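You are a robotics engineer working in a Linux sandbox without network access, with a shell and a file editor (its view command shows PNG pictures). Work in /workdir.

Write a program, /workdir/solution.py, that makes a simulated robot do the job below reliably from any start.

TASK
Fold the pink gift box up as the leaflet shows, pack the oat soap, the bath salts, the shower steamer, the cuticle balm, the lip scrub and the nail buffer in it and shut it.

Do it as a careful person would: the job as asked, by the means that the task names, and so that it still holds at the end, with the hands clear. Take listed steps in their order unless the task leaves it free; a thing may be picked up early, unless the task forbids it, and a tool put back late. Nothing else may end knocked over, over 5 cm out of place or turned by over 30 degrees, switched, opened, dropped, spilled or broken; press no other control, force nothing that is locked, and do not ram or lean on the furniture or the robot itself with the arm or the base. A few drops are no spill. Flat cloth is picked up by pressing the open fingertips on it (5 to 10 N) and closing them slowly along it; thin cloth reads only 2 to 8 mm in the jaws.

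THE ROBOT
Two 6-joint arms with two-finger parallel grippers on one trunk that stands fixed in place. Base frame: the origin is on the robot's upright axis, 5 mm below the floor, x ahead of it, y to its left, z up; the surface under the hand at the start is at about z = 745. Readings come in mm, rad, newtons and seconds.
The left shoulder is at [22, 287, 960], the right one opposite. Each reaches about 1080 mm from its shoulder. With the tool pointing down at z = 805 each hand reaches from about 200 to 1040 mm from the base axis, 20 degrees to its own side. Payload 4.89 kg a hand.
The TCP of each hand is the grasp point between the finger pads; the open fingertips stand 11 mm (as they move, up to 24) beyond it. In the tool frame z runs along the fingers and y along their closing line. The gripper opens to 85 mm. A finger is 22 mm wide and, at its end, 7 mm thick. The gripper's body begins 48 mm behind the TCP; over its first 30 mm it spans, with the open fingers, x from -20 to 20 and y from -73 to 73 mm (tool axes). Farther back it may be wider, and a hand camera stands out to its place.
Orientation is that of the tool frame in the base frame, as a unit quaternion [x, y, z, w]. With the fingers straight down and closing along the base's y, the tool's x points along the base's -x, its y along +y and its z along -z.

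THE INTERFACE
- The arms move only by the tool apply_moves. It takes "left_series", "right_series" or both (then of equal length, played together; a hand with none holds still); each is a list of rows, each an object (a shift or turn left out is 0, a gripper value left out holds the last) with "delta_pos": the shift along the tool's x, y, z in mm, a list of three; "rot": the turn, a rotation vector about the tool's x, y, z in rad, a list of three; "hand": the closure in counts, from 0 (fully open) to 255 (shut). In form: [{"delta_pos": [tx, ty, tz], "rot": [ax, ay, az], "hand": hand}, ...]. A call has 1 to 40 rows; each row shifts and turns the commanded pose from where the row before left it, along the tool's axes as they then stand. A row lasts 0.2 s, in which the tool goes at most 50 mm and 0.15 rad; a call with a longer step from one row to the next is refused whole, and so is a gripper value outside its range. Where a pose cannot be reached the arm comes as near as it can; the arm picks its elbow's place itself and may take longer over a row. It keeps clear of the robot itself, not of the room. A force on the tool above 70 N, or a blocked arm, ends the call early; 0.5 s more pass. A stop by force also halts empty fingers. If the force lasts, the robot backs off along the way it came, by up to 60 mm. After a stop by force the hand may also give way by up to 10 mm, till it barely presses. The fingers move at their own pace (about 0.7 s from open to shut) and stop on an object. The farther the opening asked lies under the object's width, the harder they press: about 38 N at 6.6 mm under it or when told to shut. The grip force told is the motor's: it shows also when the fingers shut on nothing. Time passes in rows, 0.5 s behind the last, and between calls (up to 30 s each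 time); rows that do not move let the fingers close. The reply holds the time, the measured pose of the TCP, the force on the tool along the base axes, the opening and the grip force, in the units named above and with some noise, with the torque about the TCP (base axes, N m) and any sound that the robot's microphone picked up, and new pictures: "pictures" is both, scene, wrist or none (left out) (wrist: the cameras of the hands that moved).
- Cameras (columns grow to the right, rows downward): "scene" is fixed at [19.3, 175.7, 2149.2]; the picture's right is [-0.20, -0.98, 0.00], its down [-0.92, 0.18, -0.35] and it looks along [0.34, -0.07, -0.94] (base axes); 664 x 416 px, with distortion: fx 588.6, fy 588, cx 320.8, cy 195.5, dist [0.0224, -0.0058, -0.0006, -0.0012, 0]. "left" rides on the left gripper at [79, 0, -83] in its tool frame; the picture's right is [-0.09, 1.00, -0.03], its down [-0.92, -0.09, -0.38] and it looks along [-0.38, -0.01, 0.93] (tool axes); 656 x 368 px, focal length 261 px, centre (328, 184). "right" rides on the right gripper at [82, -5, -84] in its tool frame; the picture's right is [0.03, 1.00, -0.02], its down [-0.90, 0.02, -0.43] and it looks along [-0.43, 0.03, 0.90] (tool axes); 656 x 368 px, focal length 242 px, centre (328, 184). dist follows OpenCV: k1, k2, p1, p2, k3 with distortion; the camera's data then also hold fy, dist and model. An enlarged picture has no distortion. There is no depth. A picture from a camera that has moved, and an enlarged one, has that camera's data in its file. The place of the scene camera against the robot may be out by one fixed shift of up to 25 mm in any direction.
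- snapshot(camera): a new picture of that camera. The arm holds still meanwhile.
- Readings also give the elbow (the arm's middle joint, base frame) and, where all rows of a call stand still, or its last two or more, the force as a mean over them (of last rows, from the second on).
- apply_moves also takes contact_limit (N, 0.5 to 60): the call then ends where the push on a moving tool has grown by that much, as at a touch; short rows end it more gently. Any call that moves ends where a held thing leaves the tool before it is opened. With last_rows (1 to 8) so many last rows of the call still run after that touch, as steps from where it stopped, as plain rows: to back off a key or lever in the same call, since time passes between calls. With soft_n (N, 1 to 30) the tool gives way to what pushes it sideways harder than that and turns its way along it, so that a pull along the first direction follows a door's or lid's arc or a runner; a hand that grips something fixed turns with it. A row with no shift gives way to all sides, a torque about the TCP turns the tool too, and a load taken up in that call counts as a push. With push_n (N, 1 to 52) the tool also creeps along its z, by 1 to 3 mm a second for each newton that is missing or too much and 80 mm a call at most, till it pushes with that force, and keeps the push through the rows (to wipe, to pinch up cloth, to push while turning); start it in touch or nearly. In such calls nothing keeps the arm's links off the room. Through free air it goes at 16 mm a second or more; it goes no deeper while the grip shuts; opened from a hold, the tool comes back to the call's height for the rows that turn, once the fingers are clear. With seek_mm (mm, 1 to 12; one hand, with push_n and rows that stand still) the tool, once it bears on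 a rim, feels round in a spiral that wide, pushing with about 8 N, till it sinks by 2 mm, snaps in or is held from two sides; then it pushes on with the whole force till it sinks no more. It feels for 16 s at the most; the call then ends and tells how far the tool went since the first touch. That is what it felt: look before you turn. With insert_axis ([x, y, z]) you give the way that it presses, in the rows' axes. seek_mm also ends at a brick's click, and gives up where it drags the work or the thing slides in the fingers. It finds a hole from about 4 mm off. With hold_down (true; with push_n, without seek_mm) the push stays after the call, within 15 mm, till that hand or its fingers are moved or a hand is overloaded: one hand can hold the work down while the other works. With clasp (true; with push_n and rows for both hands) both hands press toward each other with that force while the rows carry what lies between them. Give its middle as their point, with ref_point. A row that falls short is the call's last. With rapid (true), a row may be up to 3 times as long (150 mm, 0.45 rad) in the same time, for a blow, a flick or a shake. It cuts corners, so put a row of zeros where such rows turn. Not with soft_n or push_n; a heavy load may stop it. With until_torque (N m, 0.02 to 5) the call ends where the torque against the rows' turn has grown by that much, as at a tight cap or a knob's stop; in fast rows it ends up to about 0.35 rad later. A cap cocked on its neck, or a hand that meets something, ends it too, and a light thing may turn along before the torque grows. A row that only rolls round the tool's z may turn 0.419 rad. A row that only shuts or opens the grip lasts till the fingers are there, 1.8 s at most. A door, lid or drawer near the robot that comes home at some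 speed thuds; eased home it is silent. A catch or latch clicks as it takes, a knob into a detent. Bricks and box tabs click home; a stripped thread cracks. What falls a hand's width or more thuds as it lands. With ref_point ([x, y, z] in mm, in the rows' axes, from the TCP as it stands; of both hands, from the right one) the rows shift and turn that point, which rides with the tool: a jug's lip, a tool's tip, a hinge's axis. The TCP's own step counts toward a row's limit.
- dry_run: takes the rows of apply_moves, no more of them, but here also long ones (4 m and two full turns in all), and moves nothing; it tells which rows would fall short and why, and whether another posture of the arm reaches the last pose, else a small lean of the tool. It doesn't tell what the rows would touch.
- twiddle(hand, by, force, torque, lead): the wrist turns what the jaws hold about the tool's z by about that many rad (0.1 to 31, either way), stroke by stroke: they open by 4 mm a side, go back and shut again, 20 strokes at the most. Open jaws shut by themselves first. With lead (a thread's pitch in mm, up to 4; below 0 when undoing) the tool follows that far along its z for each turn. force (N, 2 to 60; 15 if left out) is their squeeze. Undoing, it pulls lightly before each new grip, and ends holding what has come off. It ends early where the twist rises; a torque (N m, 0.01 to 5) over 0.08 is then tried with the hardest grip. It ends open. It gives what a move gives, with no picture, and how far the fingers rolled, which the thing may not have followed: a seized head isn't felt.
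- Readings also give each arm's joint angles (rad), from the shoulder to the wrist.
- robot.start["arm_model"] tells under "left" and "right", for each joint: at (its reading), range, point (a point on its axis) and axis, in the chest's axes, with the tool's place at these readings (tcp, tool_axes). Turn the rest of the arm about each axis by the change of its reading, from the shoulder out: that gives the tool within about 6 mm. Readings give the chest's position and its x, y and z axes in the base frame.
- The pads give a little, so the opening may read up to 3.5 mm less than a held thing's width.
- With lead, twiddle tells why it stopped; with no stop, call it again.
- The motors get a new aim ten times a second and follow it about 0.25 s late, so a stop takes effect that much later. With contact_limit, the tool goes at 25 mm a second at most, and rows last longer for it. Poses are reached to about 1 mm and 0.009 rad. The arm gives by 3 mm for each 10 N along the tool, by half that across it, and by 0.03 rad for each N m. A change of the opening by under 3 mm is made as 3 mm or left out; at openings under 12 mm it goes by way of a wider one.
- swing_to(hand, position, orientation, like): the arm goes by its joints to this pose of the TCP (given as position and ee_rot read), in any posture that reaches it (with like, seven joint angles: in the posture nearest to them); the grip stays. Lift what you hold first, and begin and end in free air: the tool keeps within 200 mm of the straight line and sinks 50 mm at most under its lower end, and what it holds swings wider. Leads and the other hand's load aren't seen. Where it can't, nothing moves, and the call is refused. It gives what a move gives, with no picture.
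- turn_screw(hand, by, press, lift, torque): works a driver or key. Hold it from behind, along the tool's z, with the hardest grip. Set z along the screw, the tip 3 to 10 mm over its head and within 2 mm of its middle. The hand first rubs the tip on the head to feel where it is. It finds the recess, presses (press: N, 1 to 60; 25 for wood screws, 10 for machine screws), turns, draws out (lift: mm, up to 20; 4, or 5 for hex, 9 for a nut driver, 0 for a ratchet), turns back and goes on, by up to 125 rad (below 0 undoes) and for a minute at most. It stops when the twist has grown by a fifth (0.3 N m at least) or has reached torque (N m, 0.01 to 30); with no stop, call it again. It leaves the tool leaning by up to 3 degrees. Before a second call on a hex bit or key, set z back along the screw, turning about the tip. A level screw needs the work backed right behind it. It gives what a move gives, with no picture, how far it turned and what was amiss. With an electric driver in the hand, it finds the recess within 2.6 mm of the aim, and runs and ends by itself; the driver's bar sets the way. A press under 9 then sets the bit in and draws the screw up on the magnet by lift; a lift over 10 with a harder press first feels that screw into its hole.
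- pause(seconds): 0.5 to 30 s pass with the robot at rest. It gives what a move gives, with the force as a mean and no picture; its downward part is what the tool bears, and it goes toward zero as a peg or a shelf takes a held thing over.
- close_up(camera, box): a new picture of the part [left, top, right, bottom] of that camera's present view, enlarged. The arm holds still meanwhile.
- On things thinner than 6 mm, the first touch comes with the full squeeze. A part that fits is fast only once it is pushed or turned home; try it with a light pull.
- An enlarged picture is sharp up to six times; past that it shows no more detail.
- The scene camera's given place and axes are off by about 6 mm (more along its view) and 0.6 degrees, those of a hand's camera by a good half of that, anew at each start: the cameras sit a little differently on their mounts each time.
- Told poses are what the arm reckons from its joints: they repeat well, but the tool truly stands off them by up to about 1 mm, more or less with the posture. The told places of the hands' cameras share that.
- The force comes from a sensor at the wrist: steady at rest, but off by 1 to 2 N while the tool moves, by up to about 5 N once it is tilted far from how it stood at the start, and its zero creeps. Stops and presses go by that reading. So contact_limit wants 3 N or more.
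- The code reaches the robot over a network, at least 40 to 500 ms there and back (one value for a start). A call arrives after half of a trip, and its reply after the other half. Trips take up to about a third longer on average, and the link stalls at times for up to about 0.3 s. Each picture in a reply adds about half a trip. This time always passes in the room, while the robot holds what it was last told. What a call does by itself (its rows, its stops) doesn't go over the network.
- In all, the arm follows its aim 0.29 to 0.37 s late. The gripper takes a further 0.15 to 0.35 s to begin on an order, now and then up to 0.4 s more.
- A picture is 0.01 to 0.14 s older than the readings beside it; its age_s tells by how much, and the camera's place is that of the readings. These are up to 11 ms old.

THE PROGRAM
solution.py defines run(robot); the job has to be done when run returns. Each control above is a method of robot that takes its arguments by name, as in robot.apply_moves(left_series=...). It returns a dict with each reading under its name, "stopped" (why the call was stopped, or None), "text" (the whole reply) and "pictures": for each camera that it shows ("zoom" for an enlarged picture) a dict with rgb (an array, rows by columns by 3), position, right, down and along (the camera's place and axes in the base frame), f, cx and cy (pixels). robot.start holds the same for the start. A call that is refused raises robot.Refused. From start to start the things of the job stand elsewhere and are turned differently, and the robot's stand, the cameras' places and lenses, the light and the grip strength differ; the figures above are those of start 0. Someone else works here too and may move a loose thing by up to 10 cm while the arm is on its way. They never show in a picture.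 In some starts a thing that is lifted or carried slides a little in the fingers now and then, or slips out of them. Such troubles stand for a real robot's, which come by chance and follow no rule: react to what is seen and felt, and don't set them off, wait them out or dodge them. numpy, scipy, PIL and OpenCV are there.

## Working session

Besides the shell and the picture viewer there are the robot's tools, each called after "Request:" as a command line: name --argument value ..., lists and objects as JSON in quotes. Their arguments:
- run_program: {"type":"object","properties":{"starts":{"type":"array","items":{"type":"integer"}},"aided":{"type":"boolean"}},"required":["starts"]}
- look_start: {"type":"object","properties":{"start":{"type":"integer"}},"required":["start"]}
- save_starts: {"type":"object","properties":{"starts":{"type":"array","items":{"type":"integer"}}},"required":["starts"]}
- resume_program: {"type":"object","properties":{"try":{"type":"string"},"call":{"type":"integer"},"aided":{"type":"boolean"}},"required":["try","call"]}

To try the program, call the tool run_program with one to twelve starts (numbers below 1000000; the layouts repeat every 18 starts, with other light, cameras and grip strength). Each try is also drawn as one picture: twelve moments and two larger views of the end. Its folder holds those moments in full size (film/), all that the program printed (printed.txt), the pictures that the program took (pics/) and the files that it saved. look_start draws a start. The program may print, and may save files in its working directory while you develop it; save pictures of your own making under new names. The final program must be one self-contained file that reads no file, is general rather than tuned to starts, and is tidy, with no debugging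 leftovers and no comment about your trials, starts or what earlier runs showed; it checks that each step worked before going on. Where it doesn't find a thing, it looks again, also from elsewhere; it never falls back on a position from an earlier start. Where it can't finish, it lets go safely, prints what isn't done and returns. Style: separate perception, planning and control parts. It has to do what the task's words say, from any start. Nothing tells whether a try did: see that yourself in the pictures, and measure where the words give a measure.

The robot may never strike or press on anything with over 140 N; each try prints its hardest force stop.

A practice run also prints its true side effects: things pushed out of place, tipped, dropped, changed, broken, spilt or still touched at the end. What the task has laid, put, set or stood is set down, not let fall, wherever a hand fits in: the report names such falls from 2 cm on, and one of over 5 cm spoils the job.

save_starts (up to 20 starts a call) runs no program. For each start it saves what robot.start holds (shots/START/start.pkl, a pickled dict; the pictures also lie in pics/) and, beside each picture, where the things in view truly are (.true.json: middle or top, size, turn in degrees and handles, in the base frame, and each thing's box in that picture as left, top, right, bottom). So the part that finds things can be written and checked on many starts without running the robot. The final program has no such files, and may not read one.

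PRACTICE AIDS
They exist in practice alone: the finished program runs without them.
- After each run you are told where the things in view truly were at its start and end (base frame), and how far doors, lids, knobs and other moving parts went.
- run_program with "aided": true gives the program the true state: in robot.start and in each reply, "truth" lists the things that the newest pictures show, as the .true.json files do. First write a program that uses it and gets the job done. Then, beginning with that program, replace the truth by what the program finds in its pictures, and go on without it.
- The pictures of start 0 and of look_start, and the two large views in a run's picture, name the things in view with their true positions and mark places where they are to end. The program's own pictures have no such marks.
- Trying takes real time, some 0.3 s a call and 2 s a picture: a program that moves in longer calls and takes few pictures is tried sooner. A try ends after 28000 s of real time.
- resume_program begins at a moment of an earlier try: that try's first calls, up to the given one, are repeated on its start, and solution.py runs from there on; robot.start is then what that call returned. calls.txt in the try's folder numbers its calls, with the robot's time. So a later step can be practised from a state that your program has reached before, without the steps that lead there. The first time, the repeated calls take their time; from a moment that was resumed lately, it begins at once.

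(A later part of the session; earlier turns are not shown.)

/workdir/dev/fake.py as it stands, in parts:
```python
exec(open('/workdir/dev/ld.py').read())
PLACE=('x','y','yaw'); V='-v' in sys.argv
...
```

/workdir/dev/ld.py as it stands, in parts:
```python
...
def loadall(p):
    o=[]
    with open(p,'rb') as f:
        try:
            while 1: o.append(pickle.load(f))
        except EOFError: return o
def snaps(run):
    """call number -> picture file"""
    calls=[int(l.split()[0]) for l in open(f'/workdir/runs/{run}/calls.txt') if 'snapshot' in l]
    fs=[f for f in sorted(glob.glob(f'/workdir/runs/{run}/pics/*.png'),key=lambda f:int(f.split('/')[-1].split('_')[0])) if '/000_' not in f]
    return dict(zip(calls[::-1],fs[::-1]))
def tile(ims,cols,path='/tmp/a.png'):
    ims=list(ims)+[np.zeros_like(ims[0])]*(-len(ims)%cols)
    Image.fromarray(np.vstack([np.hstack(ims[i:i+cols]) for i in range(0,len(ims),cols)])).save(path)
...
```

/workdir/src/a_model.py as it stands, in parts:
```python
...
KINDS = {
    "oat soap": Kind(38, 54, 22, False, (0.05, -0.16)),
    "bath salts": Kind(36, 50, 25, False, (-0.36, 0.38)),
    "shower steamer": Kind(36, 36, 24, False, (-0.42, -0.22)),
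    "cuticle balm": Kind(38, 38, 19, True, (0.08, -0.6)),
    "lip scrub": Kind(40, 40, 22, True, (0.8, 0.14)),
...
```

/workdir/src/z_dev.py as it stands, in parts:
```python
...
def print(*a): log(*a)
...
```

Request:
run_program --starts '[19,20,21,22,23,25,26,28,29,30,31,33]' --aided true

```text
start 19: the program ran to its end; ended at 1202 s after 617 calls; force stops 0; side effects: none; picture: runs/071_start19/film.png
truly, at the start (base frame, mm): pink gift box middle [692.0, 199.0, 736.0], turned -7.0 degrees; oat soap middle [623.0, -135.0, 751.0], turned 80.0 degrees; pink gift box inside top [692.0, 200.0, 737.0], turned -7.0 degrees; bath salts middle [647.0, -204.0, 754.0], turned -177.0 degrees; shower steamer middle [705.0, -84.0, 752.0], turned -160.0 degrees; cuticle balm middle [739.0, -185.0, 750.0], turned 61.0 degrees; lip scrub middle [792.0, -96.0, 751.0], turned -150.0 degrees; nail buffer middle [813.0, -146.0, 751.0], turned 98.0 degrees; pink gift box left side middle [571.0, 214.0, 736.0], turned to 0.0 degrees (shut 90.0, open 0.0); pink gift box left front ear middle [557.0, 99.0, 736.0], turned to -0.0 degrees (shut 90.0, open 0.0); pink gift box front wall middle [677.0, 84.0, 736.0], turned to -0.0 degrees (shut 90.0, open 0.0); pink gift box left back ear middle [586.0, 328.0, 736.0], turned to 0.0 degrees (shut 90.0, open 0.0); gift board middle [724.0, -138.0, 738.0], turned -76.0 degrees; pink gift box wall top middle [674.0, 56.0, 736.0], turned to -0.0 degrees (shut 90.0, open 0.0); pink gift box back wall middle [707.0, 314.0, 736.0], turned to -0.0 degrees (shut 90.0, open 0.0); pink gift box inner wall middle [670.0, 28.0, 736.0], turned to 0.0 degrees (shut 90.0, open 0.0)
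truly, at the end (base frame, mm): 
truly, parts that move: pink gift box left side turns from 90 (shut) to 0 (open) degrees: 0 at the start, 0 to 154.6 on the way, 90.5 at the end; pink gift box left front ear turns from 90 (shut) to 0 (open) degrees: -0 at the start, -49 to 153.2 on the way, 89.6 at the end; pink gift box front wall turns from 90 (shut) to 0 (open) degrees: -0 at the start, -0 to 90.5 on the way, 89.5 at the end; pink gift box left back ear turns from 90 (shut) to 0 (open) degrees: 0 at the start, -48.9 to 154.6 on the way, 90.9 at the end; pink gift box wall top turns from 90 (shut) to 0 (open) degrees: -0 at the start, -0 to 99.6 on the way, 88.7 at the end; pink gift box back wall turns from 90 (shut) to 0 (open) degrees: -0 at the start, -0.3 to 87.8 on the way, 87.8 at the end; pink gift box inner wall turns from 90 (shut) to 0 (open) degrees: 0 at the start, -0.3 to 106.1 on the way, 90.5 at the end; pink gift box right side turns from 90 (shut) to 0 (open) degrees: 0 at the start, 0 to 152.5 on the way, 90.4 at the end
['493@982 setback with the bath salts: it was gripped by its end\n']

start 20: the program ran to its end; ended at 1408 s after 661 calls; force stops 0; side effects: gift box hangs over the edge; picture: runs/071_start20/film.png
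truly, at the start (base frame, mm): pink gift box middle [784.0, 174.0, 750.0], turned -11.0 degrees; oat soap middle [707.0, -135.0, 766.0], turned -57.0 degrees; pink gift box inside top [785.0, 176.0, 751.0], turned -11.0 degrees; bath salts middle [732.0, -187.0, 768.0], turned -47.0 degrees; shower steamer middle [799.0, -151.0, 768.0], turned 41.0 degrees; cuticle balm middle [792.0, -85.0, 764.0], turned 84.0 degrees; lip scrub middle [862.0, -89.0, 766.0], turned 154.0 degrees; nail buffer middle [911.0, -138.0, 766.0], turned -1.0 degrees; pink gift box left side middle [664.0, 197.0, 750.0], turned to 0.0 degrees (shut 90.0, open 0.0); pink gift box left back ear middle [686.0, 310.0, 750.0], turned to 0.0 degrees (shut 90.0, open 0.0); pink gift box left front ear middle [643.0, 83.0, 750.0], turned to -0.0 degrees (shut 90.0, open 0.0); pink gift box back wall middle [806.0, 288.0, 750.0], turned to -0.0 degrees (shut 90.0, open 0.0); pink gift box left lid wing middle [717.0, 423.0, 750.0], turned to 0.0 degrees (shut 90.0, open 0.0); gift board middle [804.0, -134.0, 752.0], turned -67.0 degrees; pink gift box front wall middle [763.0, 61.0, 750.0], turned to -0.0 degrees (shut 90.0, open 0.0); pink gift box wall top middle [757.0, 33.0, 750.0], turned to -0.0 degrees (shut 90.0, open 0.0)
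truly, at the end (base frame, mm): pink gift box inside top [684.0, 100.0, 751.0], turned 7.0 degrees
truly, parts that move: pink gift box left side turns from 90 (shut) to 0 (open) degrees: 0 at the start, 0 to 154.8 on the way, 90.3 at the end; pink gift box left back ear turns from 90 (shut) to 0 (open) degrees: 0 at the start, -49.7 to 156.3 on the way, 90.9 at the end; pink gift box left front ear turns from 90 (shut) to 0 (open) degrees: -0 at the start, -49.8 to 153.8 on the way, 89.6 at the end; pink gift box back wall turns from 90 (shut) to 0 (open) degrees: -0 at the start, -0.2 to 87.8 on the way, 87.8 at the end; pink gift box left lid wing turns from 90 (shut) to 0 (open) degrees: 0 at the start, -5.2 to 157.6 on the way, 94.3 at the end; pink gift box front wall turns from 90 (shut) to 0 (open) degrees: -0 at the start, -0 to 90.5 on the way, 89.5 at the end; pink gift box wall top turns from 90 (shut) to 0 (open) degrees: -0 at the start, -0 to 101.4 on the way, 88.9 at the end; pink gift box lid turns from 90 (shut) to 0 (open) degrees: 0 at the start, -2 to 92.3 on the way, 92.3 at the end
['551@1162 setback with the bath salts: a finger came down on something\n', '564@1192 setback with the bath salts: a finger came down on something\n', '577@1223 setback with the bath salts: a finger came down on something\n', '590@1253 setback with the bath salts: a finger came down on something\n']

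start 21: the program ran to its end; ended at 1456 s after 712 calls; force stops 0; side effects: none; picture: runs/071_start21/film.png
truly, at the start (base frame, mm): pink gift box middle [603.0, 241.0, 743.0], turned 18.0 degrees; oat soap middle [463.0, -218.0, 759.0], turned 126.0 degrees; pink gift box inside top [602.0, 242.0, 744.0], turned 18.0 degrees; bath salts middle [535.0, -243.0, 761.0], turned 15.0 degrees; shower steamer middle [510.0, -69.0, 759.0], turned -5.0 degrees; cuticle balm middle [500.0, -130.0, 757.0], turned -11.0 degrees; lip scrub middle [578.0, -150.0, 760.0], turned 147.0 degrees; nail buffer middle [575.0, -78.0, 758.0], turned 133.0 degrees; coral towel middle [746.0, -319.0, 764.0], its own corners [[715.0, -203.0, 748.0], [667.0, -307.0, 749.0], [638.0, -424.0, 750.0], [745.0, -224.0, 785.0]], 29% lying open; pink gift box front wall middle [638.0, 130.0, 743.0], turned to -0.0 degrees (shut 90.0, open 0.0); pink gift box wall top middle [647.0, 104.0, 743.0], turned to -0.0 degrees (shut 90.0, open 0.0); pink gift box inner wall middle [656.0, 77.0, 743.0], turned to -0.0 degrees (shut 90.0, open 0.0); pink gift box right front ear middle [755.0, 167.0, 743.0], turned to -0.0 degrees (shut 90.0, open 0.0); pink gift box left front ear middle [523.0, 92.0, 743.0], turned to -0.0 degrees (shut 90.0, open 0.0); pink gift box right side middle [719.0, 278.0, 743.0], turned to 0.0 degrees (shut 90.0, open 0.0); pink gift box left side middle [487.0, 203.0, 743.0], turned to 0.0 degrees (shut 90.0, open 0.0)
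truly, at the end (base frame, mm): gift board middle [520.0, -150.0, 745.0], turned -17.0 degrees; pink gift box back wall middle [553.0, 328.0, 769.0], turned to 88.9 degrees (shut 90.0, open 0.0)
truly, parts that move: pink gift box front wall turns from 90 (shut) to 0 (open) degrees: -0 at the start, -0 to 90.5 on the way, 89.5 at the end; pink gift box wall top turns from 90 (shut) to 0 (open) degrees: -0 at the start, -0.5 to 99.6 on the way, 88.7 at the end; pink gift box inner wall turns from 90 (shut) to 0 (open) degrees: -0 at the start, -0.3 to 96.9 on the way, 90.5 at the end; pink gift box right front ear turns from 90 (shut) to 0 (open) degrees: -0 at the start, -46.3 to 153.4 on the way, 89.6 at the end; pink gift box left front ear turns from 90 (shut) to 0 (open) degrees: -0 at the start, -48.6 to 155.5 on the way, 89.6 at the end; pink gift box right side turns from 90 (shut) to 0 (open) degrees: 0 at the start, 0 to 154 on the way, 90.3 at the end; pink gift box left side turns from 90 (shut) to 0 (open) degrees: 0 at the start, 0 to 154.5 on the way, 90.4 at the end; pink gift box lid turns from 90 (shut) to 0 (open) degrees: 0 at the start, -2 to 93.1 on the way, 93.1 at the end
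[]

start 22: the program ran to its end; ended at 1198 s after 630 calls; force stops 0; side effects: none; picture: runs/071_start22/film.png
truly, at the start (base frame, mm): pink gift box middle [460.0, 164.0, 739.0], turned 20.0 degrees; oat soap middle [542.0, -216.0, 755.0], turned -49.0 degrees; pink gift box inside top [460.0, 165.0, 740.0], turned 20.0 degrees; bath salts middle [522.0, -155.0, 757.0], turned -39.0 degrees; shower steamer middle [463.0, -196.0, 756.0], turned 122.0 degrees; cuticle balm middle [366.0, -223.0, 753.0], turned -153.0 degrees; lip scrub middle [439.0, -144.0, 754.0], turned -137.0 degrees; nail buffer middle [366.0, -156.0, 755.0], turned 58.0 degrees; pink gift box right side middle [575.0, 205.0, 739.0], turned to 0.0 degrees (shut 90.0, open 0.0); gift box leaflet middle [741.0, 109.0, 871.0], turned -84.0 degrees; pink gift box right front ear middle [614.0, 95.0, 739.0], turned to -0.0 degrees (shut 90.0, open 0.0); pink gift box front wall middle [499.0, 55.0, 739.0], turned to -0.0 degrees (shut 90.0, open 0.0); pink gift box wall top middle [509.0, 28.0, 739.0], turned to -0.0 degrees (shut 90.0, open 0.0); coral towel middle [645.0, -418.0, 760.0], its own corners [[604.0, -305.0, 744.0], [566.0, -413.0, 744.0], [547.0, -532.0, 745.0], [636.0, -324.0, 781.0]], 29% lying open; pink gift box inner wall middle [518.0, 2.0, 739.0], turned to -0.0 degrees (shut 90.0, open 0.0); pink gift box right back ear middle [536.0, 313.0, 739.0], turned to 0.0 degrees (shut 90.0, open 0.0)
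truly, at the end (base frame, mm): pink gift box inside top [462.0, 164.0, 740.0], turned -12.0 degrees; gift board middle [461.0, -186.0, 741.0], turned 101.0 degrees; coral towel middle [645.0, -418.0, 760.0], its own corners [[604.0, -305.0, 744.0], [566.0, -413.0, 744.0], [547.0, -532.0, 745.0], [636.0, -324.0, 781.0]], 29% lying open
truly, parts that move: pink gift box right side turns from 90 (shut) to 0 (open) degrees: 0 at the start, 0 to 153.6 on the way, 90.1 at the end; pink gift box right front ear turns from 90 (shut) to 0 (open) degrees: -0 at the start, -45 to 152.5 on the way, 89.6 at the end; pink gift box front wall turns from 90 (shut) to 0 (open) degrees: -0 at the start, -0 to 90.5 on the way, 89.5 at the end; pink gift box wall top turns from 90 (shut) to 0 (open) degrees: -0 at the start, -0.2 to 102.8 on the way, 88.7 at the end; pink gift box inner wall turns from 90 (shut) to 0 (open) degrees: -0 at the start, -0 to 105.5 on the way, 90.5 at the end; pink gift box right back ear turns from 90 (shut) to 0 (open) degrees: 0 at the start, -44.9 to 155.1 on the way, 91.1 at the end; pink gift box right lid wing turns from 90 (shut) to 0 (open) degrees: 0 at the start, 0 to 153.2 on the way, 91.5 at the end; pink gift box back wall turns from 90 (shut) to 0 (open) degrees: -0 at the start, -0 to 87.8 on the way, 87.8 at the end
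['542@1035 setback with the shower steamer: the grip was amiss\n']

start 23: the program ran to its end; ended at 1248 s after 671 calls; force stops 0; side effects: none; picture: runs/071_start23/film.png
truly, at the start (base frame, mm): pink gift box middle [597.0, 249.0, 742.0], turned 3.0 degrees; oat soap middle [717.0, -76.0, 758.0], turned -1.0 degrees; pink gift box inside top [597.0, 250.0, 743.0], turned 3.0 degrees; bath salts middle [652.0, -28.0, 759.0], turned -152.0 degrees; shower steamer middle [645.0, -249.0, 759.0], turned -85.0 degrees; cuticle balm middle [617.0, -124.0, 757.0], turned -166.0 degrees; lip scrub middle [680.0, -160.0, 757.0], turned -152.0 degrees; nail buffer middle [598.0, -203.0, 758.0], turned -73.0 degrees; gift board middle [643.0, -132.0, 744.0], turned 159.0 degrees; pink gift box front wall middle [604.0, 134.0, 742.0], turned to -0.0 degrees (shut 90.0, open 0.0); coral towel middle [877.0, -270.0, 763.0], its own corners [[830.0, -160.0, 747.0], [798.0, -269.0, 748.0], [785.0, -390.0, 749.0], [863.0, -177.0, 784.0]], 29% lying open; pink gift box wall top middle [606.0, 105.0, 742.0], turned to -0.0 degrees (shut 90.0, open 0.0); pink gift box inner wall middle [607.0, 77.0, 742.0], turned to -0.0 degrees (shut 90.0, open 0.0); pink gift box right front ear middle [726.0, 140.0, 742.0], turned to -0.0 degrees (shut 90.0, open 0.0); pink gift box left front ear middle [482.0, 125.0, 742.0], turned to -0.0 degrees (shut 90.0, open 0.0); pink gift box right side middle [719.0, 256.0, 742.0], turned to 0.0 degrees (shut 90.0, open 0.0)
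truly, at the end (base frame, mm): pink gift box inside top [558.0, 254.0, 743.0], turned 3.0 degrees; pink gift box back wall middle [552.0, 343.0, 768.0], turned to 87.8 degrees (shut 90.0, open 0.0); pink gift box lid middle [557.0, 258.0, 793.0], turned to 92.8 degrees (shut 90.0, open 0.0)
truly, parts that move: pink gift box front wall turns from 90 (shut) to 0 (open) degrees: -0 at the start, -0 to 90.5 on the way, 89.5 at the end; pink gift box wall top turns from 90 (shut) to 0 (open) degrees: -0 at the start, -0.4 to 102.5 on the way, 88.6 at the end; pink gift box inner wall turns from 90 (shut) to 0 (open) degrees: -0 at the start, -0.1 to 104.6 on the way, 90.6 at the end; pink gift box right front ear turns from 90 (shut) to 0 (open) degrees: -0 at the start, -45.8 to 153.8 on the way, 89.6 at the end; pink gift box left front ear turns from 90 (shut) to 0 (open) degrees: -0 at the start, -53.6 to 155.1 on the way, 89.6 at the end; pink gift box right side turns from 90 (shut) to 0 (open) degrees: 0 at the start, 0 to 153.8 on the way, 90.2 at the end; pink gift box left side turns from 90 (shut) to 0 (open) degrees: -0 at the start, -0 to 155.8 on the way, 90.3 at the end; pink gift box left lid wing turns from 90 (shut) to 0 (open) degrees: 0 at the start, -1 to 156.1 on the way, 93.4 at the end
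[]

start 25: the program ran to its end; ended at 1218 s after 552 calls; force stops 0; side effects: none; picture: runs/071_start25/film.png
truly, at the start (base frame, mm): pink gift box middle [331.0, 104.0, 738.0], turned 5.0 degrees; oat soap middle [389.0, -135.0, 755.0], turned 85.0 degrees; bath salts middle [321.0, -138.0, 756.0], turned -83.0 degrees; shower steamer middle [371.0, -247.0, 755.0], turned 137.0 degrees; cuticle balm middle [307.0, -259.0, 753.0], turned -96.0 degrees; lip scrub middle [373.0, -334.0, 754.0], turned -37.0 degrees; nail buffer middle [310.0, -322.0, 754.0], turned 66.0 degrees; coral towel middle [580.0, -449.0, 759.0], its own corners [[538.0, -336.0, 743.0], [501.0, -445.0, 743.0], [483.0, -564.0, 744.0], [570.0, -355.0, 780.0]], 29% lying open; gift box leaflet middle [754.0, 55.0, 870.0], turned -99.0 degrees; pink gift box right front ear middle [463.0, -1.0, 738.0], turned to -0.0 degrees (shut 90.0, open 0.0); pink gift box right side middle [452.0, 115.0, 738.0], turned to 0.0 degrees (shut 90.0, open 0.0); pink gift box wall top middle [344.0, -40.0, 738.0], turned to -0.0 degrees (shut 90.0, open 0.0); pink gift box front wall middle [341.0, -12.0, 738.0], turned to -0.0 degrees (shut 90.0, open 0.0); pink gift box inner wall middle [347.0, -68.0, 738.0], turned to -0.0 degrees (shut 90.0, open 0.0); gift board middle [344.0, -251.0, 740.0], turned 176.0 degrees; pink gift box right back ear middle [441.0, 229.0, 738.0], turned to 0.0 degrees (shut 90.0, open 0.0)
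truly, at the end (base frame, mm): gift board middle [344.0, -250.0, 740.0], turned 176.0 degrees; coral towel middle [580.0, -449.0, 759.0], its own corners [[538.0, -336.0, 743.0], [501.0, -445.0, 743.0], [483.0, -564.0, 744.0], [570.0, -355.0, 780.0]], 29% lying open; pink gift box wall top middle [400.0, -20.0, 790.0], turned to 88.8 degrees (shut 90.0, open 0.0); pink gift box front wall middle [399.0, -22.0, 764.0], turned to 89.5 degrees (shut 90.0, open 0.0); pink gift box lid flap middle [402.0, -14.0, 770.0], turned to 88.1 degrees (shut 90.0, open 0.0); pink gift box inner wall middle [401.0, -17.0, 765.0], turned to 90.4 degrees (shut 90.0, open 0.0)
truly, parts that move: pink gift box right front ear turns from 90 (shut) to 0 (open) degrees: -0 at the start, -46 to 152.8 on the way, 89.6 at the end; pink gift box right side turns from 90 (shut) to 0 (open) degrees: 0 at the start, 0 to 153.9 on the way, 90.1 at the end; pink gift box wall top turns from 90 (shut) to 0 (open) degrees: -0 at the start, -0.1 to 102 on the way, 88.8 at the end; pink gift box front wall turns from 90 (shut) to 0 (open) degrees: -0 at the start, -0 to 90.5 on the way, 89.5 at the end; pink gift box inner wall turns from 90 (shut) to 0 (open) degrees: -0 at the start, -0.8 to 105.3 on the way, 90.4 at the end; pink gift box right back ear turns from 90 (shut) to 0 (open) degrees: 0 at the start, -45.9 to 154.6 on the way, 90.9 at the end; pink gift box back wall turns from 90 (shut) to 0 (open) degrees: -0 at the start, -0.1 to 88.1 on the way, 87.7 at the end; pink gift box left side turns from 90 (shut) to 0 (open) degrees: -0 at the start, -0 to 155.1 on the way, 90.1 at the end
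[]

start 26: the program ran to its end; ended at 322 s after 163 calls; force stops 4, the hardest at 102 N; side effects: none; picture: runs/071_start26/film.png
truly, at the start (base frame, mm): pink gift box middle [467.0, 229.0, 738.0], turned -4.0 degrees; oat soap middle [439.0, -43.0, 754.0], turned -131.0 degrees; pink gift box inside top [468.0, 230.0, 739.0], turned -4.0 degrees; bath salts middle [516.0, -63.0, 755.0], turned -105.0 degrees; shower steamer middle [474.0, -147.0, 755.0], turned -10.0 degrees; cuticle balm middle [387.0, -109.0, 753.0], turned -128.0 degrees; lip scrub middle [426.0, -222.0, 754.0], turned -68.0 degrees; nail buffer middle [346.0, -217.0, 755.0], turned -158.0 degrees; coral towel middle [646.0, -333.0, 758.0], its own corners [[616.0, -217.0, 743.0], [568.0, -321.0, 743.0], [538.0, -438.0, 744.0], [646.0, -239.0, 779.0]], 29% lying open; pink gift box right side middle [589.0, 220.0, 738.0], turned to 0.0 degrees (shut 90.0, open 0.0); pink gift box right front ear middle [580.0, 104.0, 738.0], turned to -0.0 degrees (shut 90.0, open 0.0); pink gift box front wall middle [459.0, 114.0, 738.0], turned to -0.0 degrees (shut 90.0, open 0.0); pink gift box wall top middle [456.0, 85.0, 738.0], turned to -0.0 degrees (shut 90.0, open 0.0); gift box leaflet middle [786.0, 237.0, 869.0], turned -102.0 degrees; pink gift box inner wall middle [454.0, 58.0, 738.0], turned to -0.0 degrees (shut 90.0, open 0.0); pink gift box right back ear middle [598.0, 335.0, 738.0], turned to 0.0 degrees (shut 90.0, open 0.0)
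truly, at the end (base frame, mm): pink gift box middle [409.0, 230.0, 738.0], turned 4.0 degrees; oat soap middle [439.0, -43.0, 754.0], turned -131.0 degrees; pink gift box inside top [409.0, 231.0, 739.0], turned 4.0 degrees; bath salts middle [516.0, -63.0, 755.0], turned -105.0 degrees; shower steamer middle [474.0, -147.0, 755.0], turned -10.0 degrees; cuticle balm middle [387.0, -109.0, 753.0], turned -128.0 degrees; lip scrub middle [426.0, -222.0, 754.0], turned -68.0 degrees; nail buffer middle [346.0, -217.0, 755.0], turned -158.0 degrees; gift board middle [423.0, -141.0, 740.0], turned 152.0 degrees; coral towel middle [646.0, -333.0, 758.0], its own corners [[616.0, -217.0, 743.0], [568.0, -321.0, 743.0], [538.0, -438.0, 744.0], [646.0, -239.0, 779.0]], 29% lying open; pink gift box right back ear middle [504.0, 350.0, 764.0], turned to -17.5 degrees (shut 90.0, open 0.0); pink gift box right lid wing middle [505.0, 469.0, 738.0], turned to 0.0 degrees (shut 90.0, open 0.0); pink gift box lid middle [392.0, 457.0, 738.0], turned to -0.0 degrees (shut 90.0, open 0.0)
truly, parts that move: pink gift box right side turns from 90 (shut) to 0 (open) degrees: 0 at the start, 0 to 151.7 on the way, 90.7 at the end; pink gift box right front ear turns from 90 (shut) to 0 (open) degrees: -0 at the start, -36.5 to -0 on the way, -17.5 at the end; pink gift box front wall turns from 90 (shut) to 0 (open) degrees: -0 at the start, -0 to -0 on the way, 0 at the end; pink gift box wall top turns from 90 (shut) to 0 (open) degrees: -0 at the start, -0 to -0 on the way, -0 at the end; pink gift box inner wall turns from 90 (shut) to 0 (open) degrees: -0 at the start, -0 to -0 on the way, -0 at the end; pink gift box right back ear turns from 90 (shut) to 0 (open) degrees: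 0 at the start, -36.4 to 0.1 on the way, -17.5 at the end; pink gift box lid turns from 90 (shut) to 0 (open) degrees: 0 at the start, 0 to 0 on the way, -0 at the end; pink gift box lid flap turns from 90 (shut) to 0 (open) degrees: 0 at the start, 0 to 0 on the way, 0 at the end
['136@267 setback: stopped in row 3 (left hand): the force on the tool passed its limit at 7', '144@283 setback: stopped in row 3 (left hand): the force on the tool passed its limit at 7', '152@299 setback: stopped in row 3 (left hand): the force on the tool passed its limit at 1', '160@316 setback: stopped in row 3 (left hand): the force on the tool passed its limit at 7']

start 28: the program ran to its end; ended at 1556 s after 717 calls; force stops 0; side effects: none; picture: runs/071_start28/film.png
truly, at the start (base frame, mm): pink gift box middle [707.0, 205.0, 748.0], turned -8.0 degrees; oat soap middle [740.0, -108.0, 765.0], turned 16.0 degrees; pink gift box inside top [708.0, 207.0, 749.0], turned -8.0 degrees; bath salts middle [755.0, -177.0, 766.0], turned -102.0 degrees; shower steamer middle [828.0, -150.0, 765.0], turned -88.0 degrees; cuticle balm middle [812.0, -98.0, 763.0], turned -102.0 degrees; lip scrub middle [919.0, -70.0, 764.0], turned 43.0 degrees; nail buffer middle [892.0, -165.0, 764.0], turned -146.0 degrees; pink gift box left side middle [586.0, 222.0, 748.0], turned to -0.0 degrees (shut 90.0, open 0.0); pink gift box left front ear middle [571.0, 106.0, 748.0], turned to -0.0 degrees (shut 90.0, open 0.0); pink gift box left back ear middle [602.0, 335.0, 748.0], turned to 0.0 degrees (shut 90.0, open 0.0); pink gift box front wall middle [692.0, 91.0, 748.0], turned to -0.0 degrees (shut 90.0, open 0.0); pink gift box wall top middle [689.0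, 63.0, 748.0], turned to -0.0 degrees (shut 90.0, open 0.0); pink gift box inner wall middle [685.0, 35.0, 748.0], turned to -0.0 degrees (shut 90.0, open 0.0); pink gift box back wall middle [723.0, 320.0, 748.0], turned to -0.0 degrees (shut 90.0, open 0.0); pink gift box left lid wing middle [626.0, 450.0, 748.0], turned to 0.0 degrees (shut 90.0, open 0.0)
truly, at the end (base frame, mm): 
truly, parts that move: pink gift box left side turns from 90 (shut) to 0 (open) degrees: -0 at the start, -0 to 154.9 on the way, 90.4 at the end; pink gift box left front ear turns from 90 (shut) to 0 (open) degrees: -0 at the start, -50.3 to 152.7 on the way, 89.6 at the end; pink gift box left back ear turns from 90 (shut) to 0 (open) degrees: 0 at the start, -50.2 to 155.3 on the way, 90.9 at the end; pink gift box front wall turns from 90 (shut) to 0 (open) degrees: -0 at the start, -0 to 90.6 on the way, 89.5 at the end; pink gift box wall top turns from 90 (shut) to 0 (open) degrees: -0 at the start, -0.3 to 102.9 on the way, 88.6 at the end; pink gift box inner wall turns from 90 (shut) to 0 (open) degrees: -0 at the start, -0.6 to 93.7 on the way, 90.6 at the end; pink gift box back wall turns from 90 (shut) to 0 (open) degrees: -0 at the start, -0.2 to 87.7 on the way, 87.7 at the end; pink gift box left lid wing turns from 90 (shut) to 0 (open) degrees: 0 at the start, -0.3 to 155.9 on the way, 93.3 at the end
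["314@645 setback: the card's edge kept slipping off the finger\n"]

start 29: the program ran to its end; ended at 878 s after 397 calls; force stops 1, the hardest at 75 N; side effects: none; picture: runs/071_start29/film.png
truly, at the start (base frame, mm): pink gift box middle [420.0, 267.0, 734.0], turned -2.0 degrees; oat soap middle [278.0, 14.0, 749.0], turned 98.0 degrees; pink gift box inside top [420.0, 268.0, 735.0], turned -2.0 degrees; bath salts middle [292.0, -81.0, 751.0], turned -6.0 degrees; shower steamer middle [374.0, 17.0, 751.0], turned -8.0 degrees; cuticle balm middle [346.0, -77.0, 748.0], turned -128.0 degrees; lip scrub middle [448.0, -21.0, 749.0], turned -39.0 degrees; nail buffer middle [460.0, -74.0, 750.0], turned 115.0 degrees; gift box leaflet middle [712.0, 248.0, 866.0], turned -90.0 degrees; pink gift box right back ear middle [546.0, 378.0, 734.0], turned to 0.0 degrees (shut 90.0, open 0.0); pink gift box right side middle [542.0, 263.0, 734.0], turned to 0.0 degrees (shut 90.0, open 0.0); pink gift box right lid wing middle [541.0, 495.0, 734.0], turned to 0.0 degrees (shut 90.0, open 0.0); pink gift box back wall middle [424.0, 383.0, 734.0], turned to -0.0 degrees (shut 90.0, open 0.0); coral towel middle [589.0, -270.0, 755.0], its own corners [[549.0, -157.0, 739.0], [510.0, -264.0, 740.0], [489.0, -383.0, 741.0], [581.0, -176.0, 776.0]], 29% lying open; pink gift box lid middle [427.0, 495.0, 734.0], turned to 0.0 degrees (shut 90.0, open 0.0); pink gift box right front ear middle [538.0, 147.0, 734.0], turned to -0.0 degrees (shut 90.0, open 0.0)
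truly, at the end (base frame, mm): pink gift box middle [401.0, 264.0, 734.0], turned -7.0 degrees; oat soap middle [279.0, 27.0, 749.0], turned 98.0 degrees; pink gift box inside top [401.0, 265.0, 735.0], turned -7.0 degrees; bath salts middle [293.0, -69.0, 751.0], turned -5.0 degrees; shower steamer middle [376.0, 31.0, 751.0], turned -8.0 degrees; cuticle balm middle [348.0, -64.0, 748.0], turned -128.0 degrees; lip scrub middle [450.0, -8.0, 749.0], turned -39.0 degrees; nail buffer middle [462.0, -62.0, 750.0], turned 115.0 degrees; coral towel middle [589.0, -270.0, 755.0], its own corners [[549.0, -157.0, 739.0], [510.0, -264.0, 740.0], [489.0, -383.0, 741.0], [581.0, -176.0, 776.0]], 29% lying open; pink gift box right back ear middle [522.0, 362.0, 760.0], turned to -26.0 degrees (shut 90.0, open 0.0); pink gift box right lid wing middle [542.0, 479.0, 734.0], turned to 0.0 degrees (shut 90.0, open 0.0); pink gift box lid middle [429.0, 490.0, 734.0], turned to -0.0 degrees (shut 90.0, open 0.0); pink gift box lid flap middle [443.0, 597.0, 734.0], turned to 0.0 degrees (shut 90.0, open 0.0); pink gift box back wall middle [416.0, 378.0, 734.0], turned to 0.0 degrees (shut 90.0, open 0.0)
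truly, parts that move: pink gift box right back ear turns from 90 (shut) to 0 (open) degrees: 0 at the start, -49.5 to 0 on the way, -26 at the end; pink gift box right side turns from 90 (shut) to 0 (open) degrees: 0 at the start, 0 to 154.8 on the way, 91.4 at the end; pink gift box right lid wing turns from 90 (shut) to 0 (open) degrees: 0 at the start, 0 to 0 on the way, 0 at the end; pink gift box back wall turns from 90 (shut) to 0 (open) degrees: -0 at the start, -0 to -0 on the way, 0 at the end; pink gift box lid turns from 90 (shut) to 0 (open) degrees: 0 at the start, 0 to 0 on the way, -0 at the end; pink gift box right front ear turns from 90 (shut) to 0 (open) degrees: -0 at the start, -49.6 to 153.4 on the way, 93.4 at the end; pink gift box front wall turns from 90 (shut) to 0 (open) degrees: -0 at the start, -0.1 to 90.7 on the way, 51.8 at the end; pink gift box left side turns from 90 (shut) to 0 (open) degrees: 0 at the start, 0 to 154 on the way, 91.5 at the end
['136@267 setback: stopped in row 3 (left hand): the force on the tool passed its limit at 7', '276@618 setback: an arm fell short of its goal\n', '316@706 setback: the front wall jammed\n', '355@790 setback: the front wall jammed\n']

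start 30: the program ran to its end; ended at 306 s after 118 calls; force stops 0; side effects: none; picture: runs/071_start30/film.png
truly, at the start (base frame, mm): pink gift box middle [802.0, 130.0, 744.0], turned 25.0 degrees; oat soap middle [774.0, -58.0, 762.0], turned -178.0 degrees; pink gift box inside top [802.0, 131.0, 745.0], turned 25.0 degrees; bath salts middle [777.0, -128.0, 762.0], turned -69.0 degrees; shower steamer middle [848.0, -64.0, 762.0], turned -66.0 degrees; cuticle balm middle [955.0, -66.0, 759.0], turned -142.0 degrees; lip scrub middle [851.0, -122.0, 761.0], turned 114.0 degrees; nail buffer middle [928.0, -144.0, 760.0], turned -92.0 degrees; pink gift box left back ear middle [643.0, 183.0, 744.0], turned to 0.0 degrees (shut 90.0, open 0.0); pink gift box left lid wing middle [602.0, 292.0, 744.0], turned to 0.0 degrees (shut 90.0, open 0.0); pink gift box back wall middle [753.0, 235.0, 744.0], turned to 0.0 degrees (shut 90.0, open 0.0); pink gift box left side middle [692.0, 78.0, 744.0], turned to 0.1 degrees (shut 90.0, open 0.0); gift board middle [855.0, -109.0, 747.0], turned -99.0 degrees; pink gift box left front ear middle [742.0, -27.0, 744.0], turned to 0.0 degrees (shut 90.0, open 0.0); pink gift box lid middle [706.0, 336.0, 744.0], turned to 0.0 degrees (shut 90.0, open 0.0); pink gift box lid flap middle [660.0, 434.0, 744.0], turned to -0.0 degrees (shut 90.0, open 0.0)
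truly, at the end (base frame, mm): pink gift box middle [805.0, 130.0, 744.0], turned 25.0 degrees; oat soap middle [804.0, -48.0, 762.0], turned 173.0 degrees; pink gift box inside top [805.0, 131.0, 745.0], turned 25.0 degrees; bath salts middle [799.0, -119.0, 762.0], turned -74.0 degrees; shower steamer middle [873.0, -61.0, 762.0], turned -71.0 degrees; cuticle balm middle [978.0, -73.0, 759.0], turned -146.0 degrees; lip scrub middle [872.0, -119.0, 761.0], turned 109.0 degrees; nail buffer middle [946.0, -147.0, 760.0], turned -97.0 degrees
truly, parts that move: pink gift box left back ear turns from 90 (shut) to 0 (open) degrees: 0 at the start, -48.7 to 0 on the way, -25.7 at the end; pink gift box left lid wing turns from 90 (shut) to 0 (open) degrees: 0 at the start, 0 to 0 on the way, 0 at the end; pink gift box back wall turns from 90 (shut) to 0 (open) degrees: 0 at the start, 0 to 0.2 on the way, 0.1 at the end; pink gift box left side turns from 90 (shut) to 0 (open) degrees: 0.1 at the start, 0 to 154.5 on the way, 100.9 at the end; pink gift box left front ear turns from 90 (shut) to 0 (open) degrees: 0 at the start, -48.8 to 0 on the way, -25.8 at the end; pink gift box lid turns from 90 (shut) to 0 (open) degrees: 0 at the start, 0 to 0 on the way, -0 at the end; pink gift box lid flap turns from 90 (shut) to 0 (open) degrees: -0 at the start, -0 to -0 on the way, -0 at the end; pink gift box right back ear turns from 90 (shut) to 0 (open) degrees: 0 at the start, 0 to 0.3 on the way, 0.3 at the end
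['117@301 not done, because the near wall rests at 101 degrees: fold the side walls up; turn']

start 31: the program ran to its end; ended at 1231 s after 633 calls; force stops 0; side effects: none; picture: runs/071_start31/film.png
truly, at the start (base frame, mm): pink gift box middle [840.0, 261.0, 736.0], turned -8.0 degrees; oat soap middle [685.0, -210.0, 753.0], turned -6.0 degrees; pink gift box inside top [840.0, 262.0, 737.0], turned -8.0 degrees; bath salts middle [753.0, -259.0, 755.0], turned -80.0 degrees; shower steamer middle [689.0, -130.0, 754.0], turned -96.0 degrees; cuticle balm middle [772.0, -166.0, 750.0], turned 171.0 degrees; lip scrub middle [693.0, -55.0, 752.0], turned -108.0 degrees; nail buffer middle [777.0, -89.0, 752.0], turned -129.0 degrees; pink gift box left side middle [719.0, 279.0, 736.0], turned to 0.0 degrees (shut 90.0, open 0.0); pink gift box left front ear middle [702.0, 164.0, 736.0], turned to -0.0 degrees (shut 90.0, open 0.0); pink gift box left back ear middle [736.0, 393.0, 736.0], turned to 0.0 degrees (shut 90.0, open 0.0); gift board middle [731.0, -153.0, 738.0], turned -8.0 degrees; pink gift box front wall middle [823.0, 147.0, 736.0], turned to -0.0 degrees (shut 90.0, open 0.0); pink gift box back wall middle [857.0, 375.0, 736.0], turned to -0.0 degrees (shut 90.0, open 0.0); pink gift box wall top middle [819.0, 118.0, 736.0], turned to -0.0 degrees (shut 90.0, open 0.0); pink gift box inner wall middle [815.0, 91.0, 736.0], turned to -0.0 degrees (shut 90.0, open 0.0)
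truly, at the end (base frame, mm): pink gift box middle [767.0, 144.0, 736.0], turned 7.0 degrees
truly, parts that move: pink gift box left side turns from 90 (shut) to 0 (open) degrees: 0 at the start, 0 to 155.7 on the way, 90.2 at the end; pink gift box left front ear turns from 90 (shut) to 0 (open) degrees: -0 at the start, -53.1 to 155.7 on the way, 89.6 at the end; pink gift box left back ear turns from 90 (shut) to 0 (open) degrees: 0 at the start, -53 to 157.1 on the way, 91.7 at the end; pink gift box front wall turns from 90 (shut) to 0 (open) degrees: -0 at the start, -0.2 to 90.5 on the way, 89.5 at the end; pink gift box back wall turns from 90 (shut) to 0 (open) degrees: -0 at the start, -0.2 to 87.9 on the way, 87.9 at the end; pink gift box wall top turns from 90 (shut) to 0 (open) degrees: -0 at the start, -0.5 to 101 on the way, 92.4 at the end; pink gift box inner wall turns from 90 (shut) to 0 (open) degrees: -0 at the start, -0.4 to 95.5 on the way, 86.8 at the end; pink gift box right side turns from 90 (shut) to 0 (open) degrees: 0 at the start, 0 to 154 on the way, 90 at the end
[]

start 33: the program ran to its end; ended at 1129 s after 567 calls; force stops 0; side effects: none; picture: runs/071_start33/film.png
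truly, at the start (base frame, mm): pink gift box middle [415.0, 150.0, 747.0], turned 15.0 degrees; oat soap middle [365.0, -131.0, 763.0], turned 30.0 degrees; pink gift box inside top [415.0, 151.0, 748.0], turned 15.0 degrees; bath salts middle [387.0, -205.0, 766.0], turned 146.0 degrees; shower steamer middle [450.0, -133.0, 764.0], turned 176.0 degrees; cuticle balm middle [464.0, -191.0, 762.0], turned -80.0 degrees; lip scrub middle [532.0, -134.0, 764.0], turned 115.0 degrees; nail buffer middle [561.0, -228.0, 763.0], turned 122.0 degrees; coral towel middle [666.0, -418.0, 768.0], its own corners [[619.0, -307.0, 752.0], [587.0, -417.0, 753.0], [575.0, -538.0, 754.0], [651.0, -324.0, 789.0]], 29% lying open; gift box leaflet middle [777.0, 62.0, 879.0], turned -101.0 degrees; pink gift box right side middle [533.0, 182.0, 747.0], turned to 0.0 degrees (shut 90.0, open 0.0); pink gift box right back ear middle [502.0, 293.0, 747.0], turned to 0.0 degrees (shut 90.0, open 0.0); pink gift box right front ear middle [563.0, 69.0, 747.0], turned to -0.0 degrees (shut 90.0, open 0.0); gift board middle [463.0, -174.0, 749.0], turned -93.0 degrees; pink gift box right lid wing middle [464.0, 403.0, 747.0], turned to 0.0 degrees (shut 90.0, open 0.0); pink gift box back wall middle [385.0, 261.0, 747.0], turned to -0.0 degrees (shut 90.0, open 0.0)
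truly, at the end (base frame, mm): pink gift box inside top [474.0, 150.0, 748.0], turned -10.0 degrees; gift board middle [463.0, -174.0, 749.0], turned -93.0 degrees; coral towel middle [666.0, -418.0, 768.0], its own corners [[619.0, -307.0, 752.0], [587.0, -417.0, 753.0], [575.0, -538.0, 754.0], [651.0, -324.0, 789.0]], 29% lying open
truly, parts that move: pink gift box right side turns from 90 (shut) to 0 (open) degrees: 0 at the start, 0 to 153.7 on the way, 90.1 at the end; pink gift box right back ear turns from 90 (shut) to 0 (open) degrees: 0 at the start, -45 to 155.6 on the way, 91 at the end; pink gift box right front ear turns from 90 (shut) to 0 (open) degrees: -0 at the start, -45.1 to 152.7 on the way, 89.6 at the end; pink gift box right lid wing turns from 90 (shut) to 0 (open) degrees: 0 at the start, 0 to 154.8 on the way, 92.5 at the end; pink gift box back wall turns from 90 (shut) to 0 (open) degrees: -0 at the start, -0 to 87.8 on the way, 87.8 at the end; pink gift box front wall turns from 90 (shut) to 0 (open) degrees: -0 at the start, -0.2 to 90.5 on the way, 89.5 at the end; pink gift box left side turns from 90 (shut) to 0 (open) degrees: 0 at the start, 0 to 155.9 on the way, 90.3 at the end; pink gift box wall top turns from 90 (shut) to 0 (open) degrees: -0 at the start, -0.3 to 101 on the way, 88.6 at the end
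[]
```

```bash
cd /workdir; ls runs/071_start31/film; python3 - <<'E'
exec(open('dev/ld.py').read())
ims=[]
for s in (19,20,21,22,23,25,28,31,33):
    S=snaps(f'071_start{s}'); im=np.array(Image.open(S[max(S)]).convert('RGB'))[:,70:-70].copy(); cv2.putText(im,str(s),(5,20),0,0.7,(255,0,0),2); ims.append(im)
tile(ims,3)
E
```

```text
00_0s.png
01_39s.png
02_78s.png
03_140s.png
04_197s.png
05_293s.png
06_421s.png
07_585s.png
08_758s.png
09_941s.png
10_1101s.png
11_1231s.png
```

View /tmp/a.png

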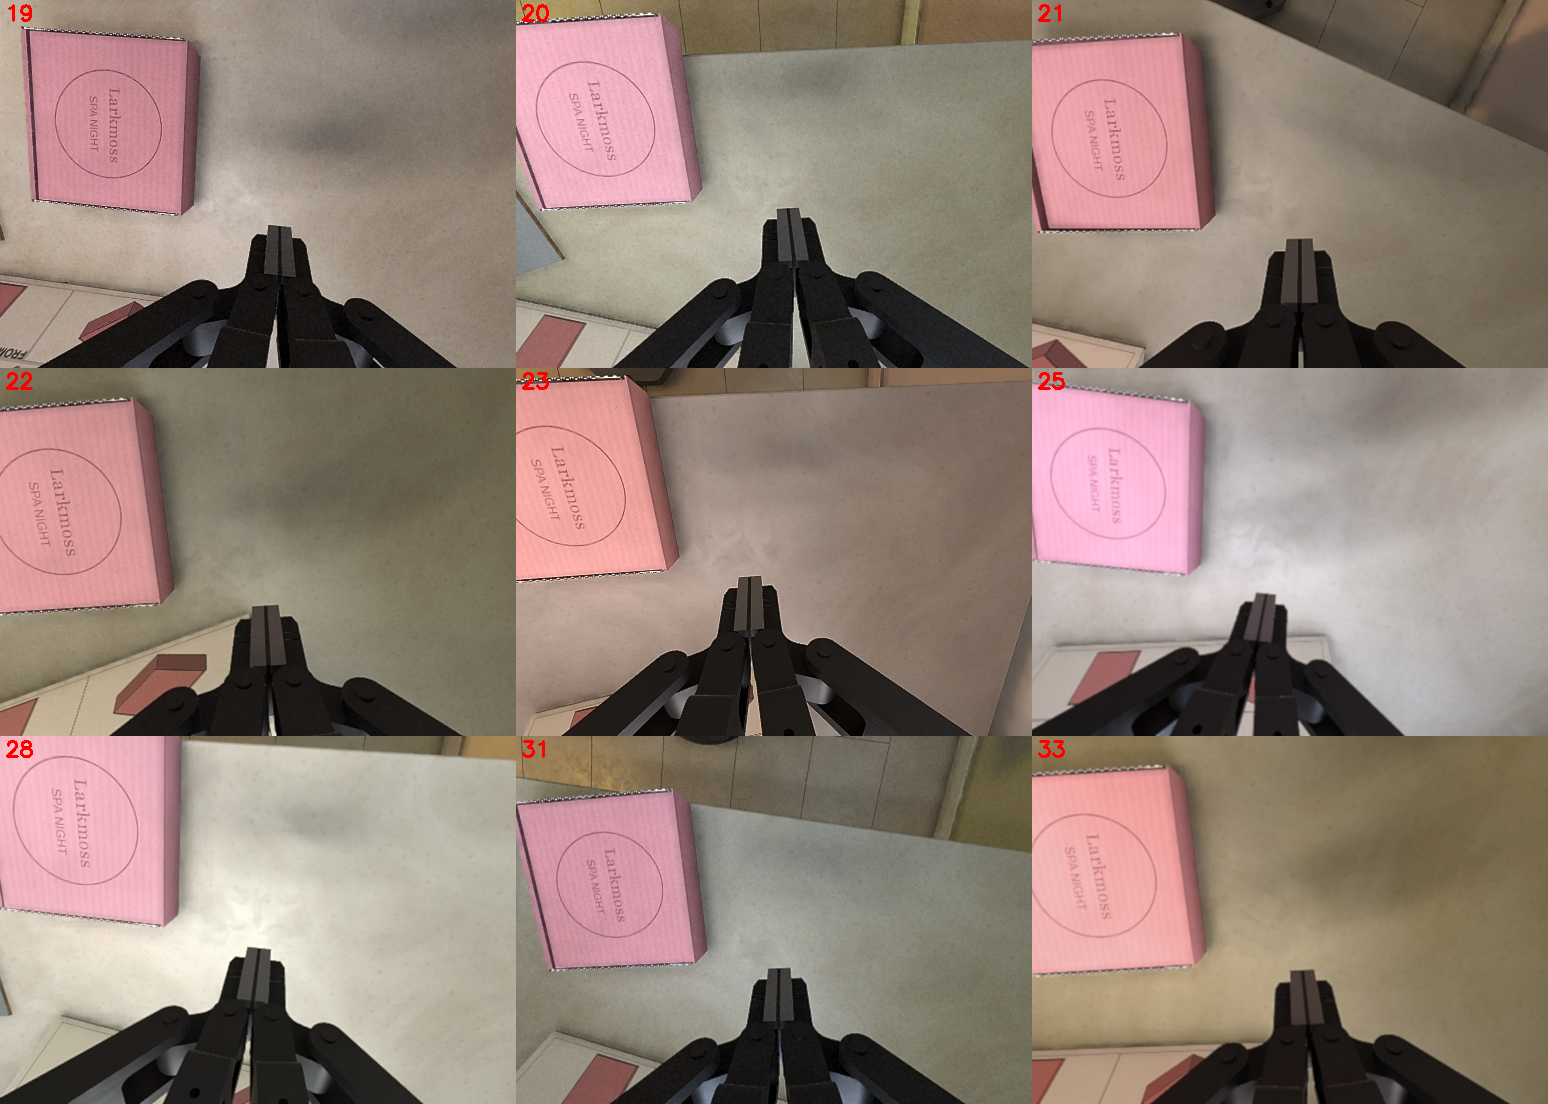

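```bash
cd /workdir && for s in 21 31; do echo == $s; grep -n -i "click" runs/071_start$s/log.txt | head -4; sed -n '/STEP 8/,$p' runs/071_start$s/log.txt | cut -c1-200; done; python3 - <<'E'
exec(open('dev/ld.py').read())
for s in (19,20,21,22,23,25,28,31,33):
    L=loadall(f'runs/071_start{s}/looks.pkl')
    for l in L[-2:]: print(s,' '.join(f"{''.join(w[0] for w in k.split())}={t['now']:.1f}" for k,t in sorted(l['T'].items()) if 'now' in t), [k for k in l['T'] if k in KINDS][:0])
E
grep "iw=\|wt=" runs/071_start31/log.txt | head -3
```

```text
== 21
69:360@719   TXT heard: click, click
686@1380 STEP 8
689@1388 look 198 0.98 at[585,242,21] err[0.8,-2.3,0.6] bw=21/23 l=0/-2 tf=63 nwg=94 nbe=85/92 fwg=92/93 fbe=84/91
689@1388 Shut left m20 hold[  0. -90.] to-90/20 cam-90
692@1397   confirm 126 0.82 ['err[3.1,-0.8,-0.2]']
694@1406   touch right -2.3
711@1453 look 252 1.00 at[585,245,21] err[-0.1,0.4,0.3] l=86/93 tf=44 nw=92/90 nwg=93/93 nbe=86/92 fwg=92/93 fbe=85/91
711@1453 done: shut the lid
== 31
61:271@552   TXT heard: click, click
607@1161 STEP 8
610@1169 look 230 0.97 at[767,142,7] err[-0.1,-2.0,-0.4] iw=90/87 bw=16/18 tf=66 nwg=95 nbe=88/92 fbe=88/91
610@1169 Shut left m20 hold[  0. -90.] to-90/20 cam-90
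613@1177   confirm 193 0.98 ['err[-0.6,-2.3,-0.2]']
615@1184   touch right -2.1
632@1227 look 244 0.98 at[767,144,7] err[-0.0,0.2,-0.2] l=85/92 nwg=94/95 nbe=86/92 fbe=86/91
632@1227 done: shut the lid
19 bw=20.7 lbe=90.8 l=-2.0 rbe=91.7 rfe=89.6 rlw=91.6 rs=90.4 wt=88.7 []
19 bw=87.8 lbe=90.9 llw=93.3 ls=90.5 l=92.3 rbe=91.0 rlw=91.6 rs=90.4 []
20 bw=22.5 lbe=91.8 l=-1.6 rbe=91.0 rfe=89.6 rlw=92.7 rs=90.3 wt=88.9 []
20 bw=87.8 lbe=90.9 llw=94.3 ls=90.3 l=92.3 rbe=90.9 rlw=92.7 rs=90.3 []
21 bw=22.9 lbe=91.7 l=-1.6 rbe=90.7 rfe=89.6 rlw=92.7 rs=90.3 wt=88.6 []
21 bw=88.9 lbe=91.7 llw=93.0 ls=90.4 l=93.1 rbe=90.7 rlw=92.6 rs=90.3 []
22 bw=20.4 lbe=92.0 l=-2.0 rbe=91.1 rfe=89.6 rlw=91.5 rs=90.1 wt=88.7 []
22 bw=87.8 lbe=91.3 llw=93.8 ls=90.4 l=92.3 rbe=91.1 rlw=91.5 rs=90.1 []
23 bw=21.7 lbe=91.9 l=-1.7 rbe=91.7 rfe=89.6 rlw=93.3 rs=90.2 wt=88.6 []
23 bw=87.8 lbe=91.3 llw=93.4 ls=90.3 l=92.8 rbe=91.3 rlw=93.3 rs=90.2 []
25 bw=20.1 fw=89.5 iw=90.5 ls=90.2 rbe=90.9 rfe=89.6 rs=90.1 wt=88.7 []
25 bw=87.7 lbe=90.9 llw=93.5 l=91.6 rbe=90.9 rlw=92.9 rs=90.1 []
28 bw=23.4 lbe=91.3 l=-1.6 rbe=91.5 rfe=89.6 rlw=91.5 rs=90.3 wt=88.6 []
28 bw=87.7 lbe=90.9 llw=93.3 ls=90.4 l=91.7 rbe=90.8 rlw=91.5 rs=90.3 []
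31 bw=18.0 iw=86.9 lbe=92.4 rbe=91.2 rfe=89.6 rlw=91.1 rs=90.0 wt=92.3 []
31 bw=87.9 lbe=91.7 llw=95.1 ls=90.2 l=92.4 rbe=91.3 rlw=91.1 rs=90.0 []
33 bw=21.1 lbe=91.4 l=-1.8 rbe=91.5 rfe=89.6 rlw=92.5 rs=90.1 wt=88.6 []
33 bw=87.8 lbe=91.2 llw=93.7 ls=90.3 l=92.3 rbe=91.0 rlw=92.5 rs=90.1 []
281@566 look 276 1.00 at[746,220,-1] err[-0.2,-1.6,0.1] iw=90/87 nbe=-27 fbe=-23/-24
300@622 look 284 1.00 at[746,220,-1] err[-0.3,-1.8,-0.3] iw=90/87 nbe=-27 fbe=87/93
318@676 look 268 1.00 at[746,220,-1] err[-0.2,-2.0,-0.2] iw=90/87 nbe=83/93 fbe=88/93
```

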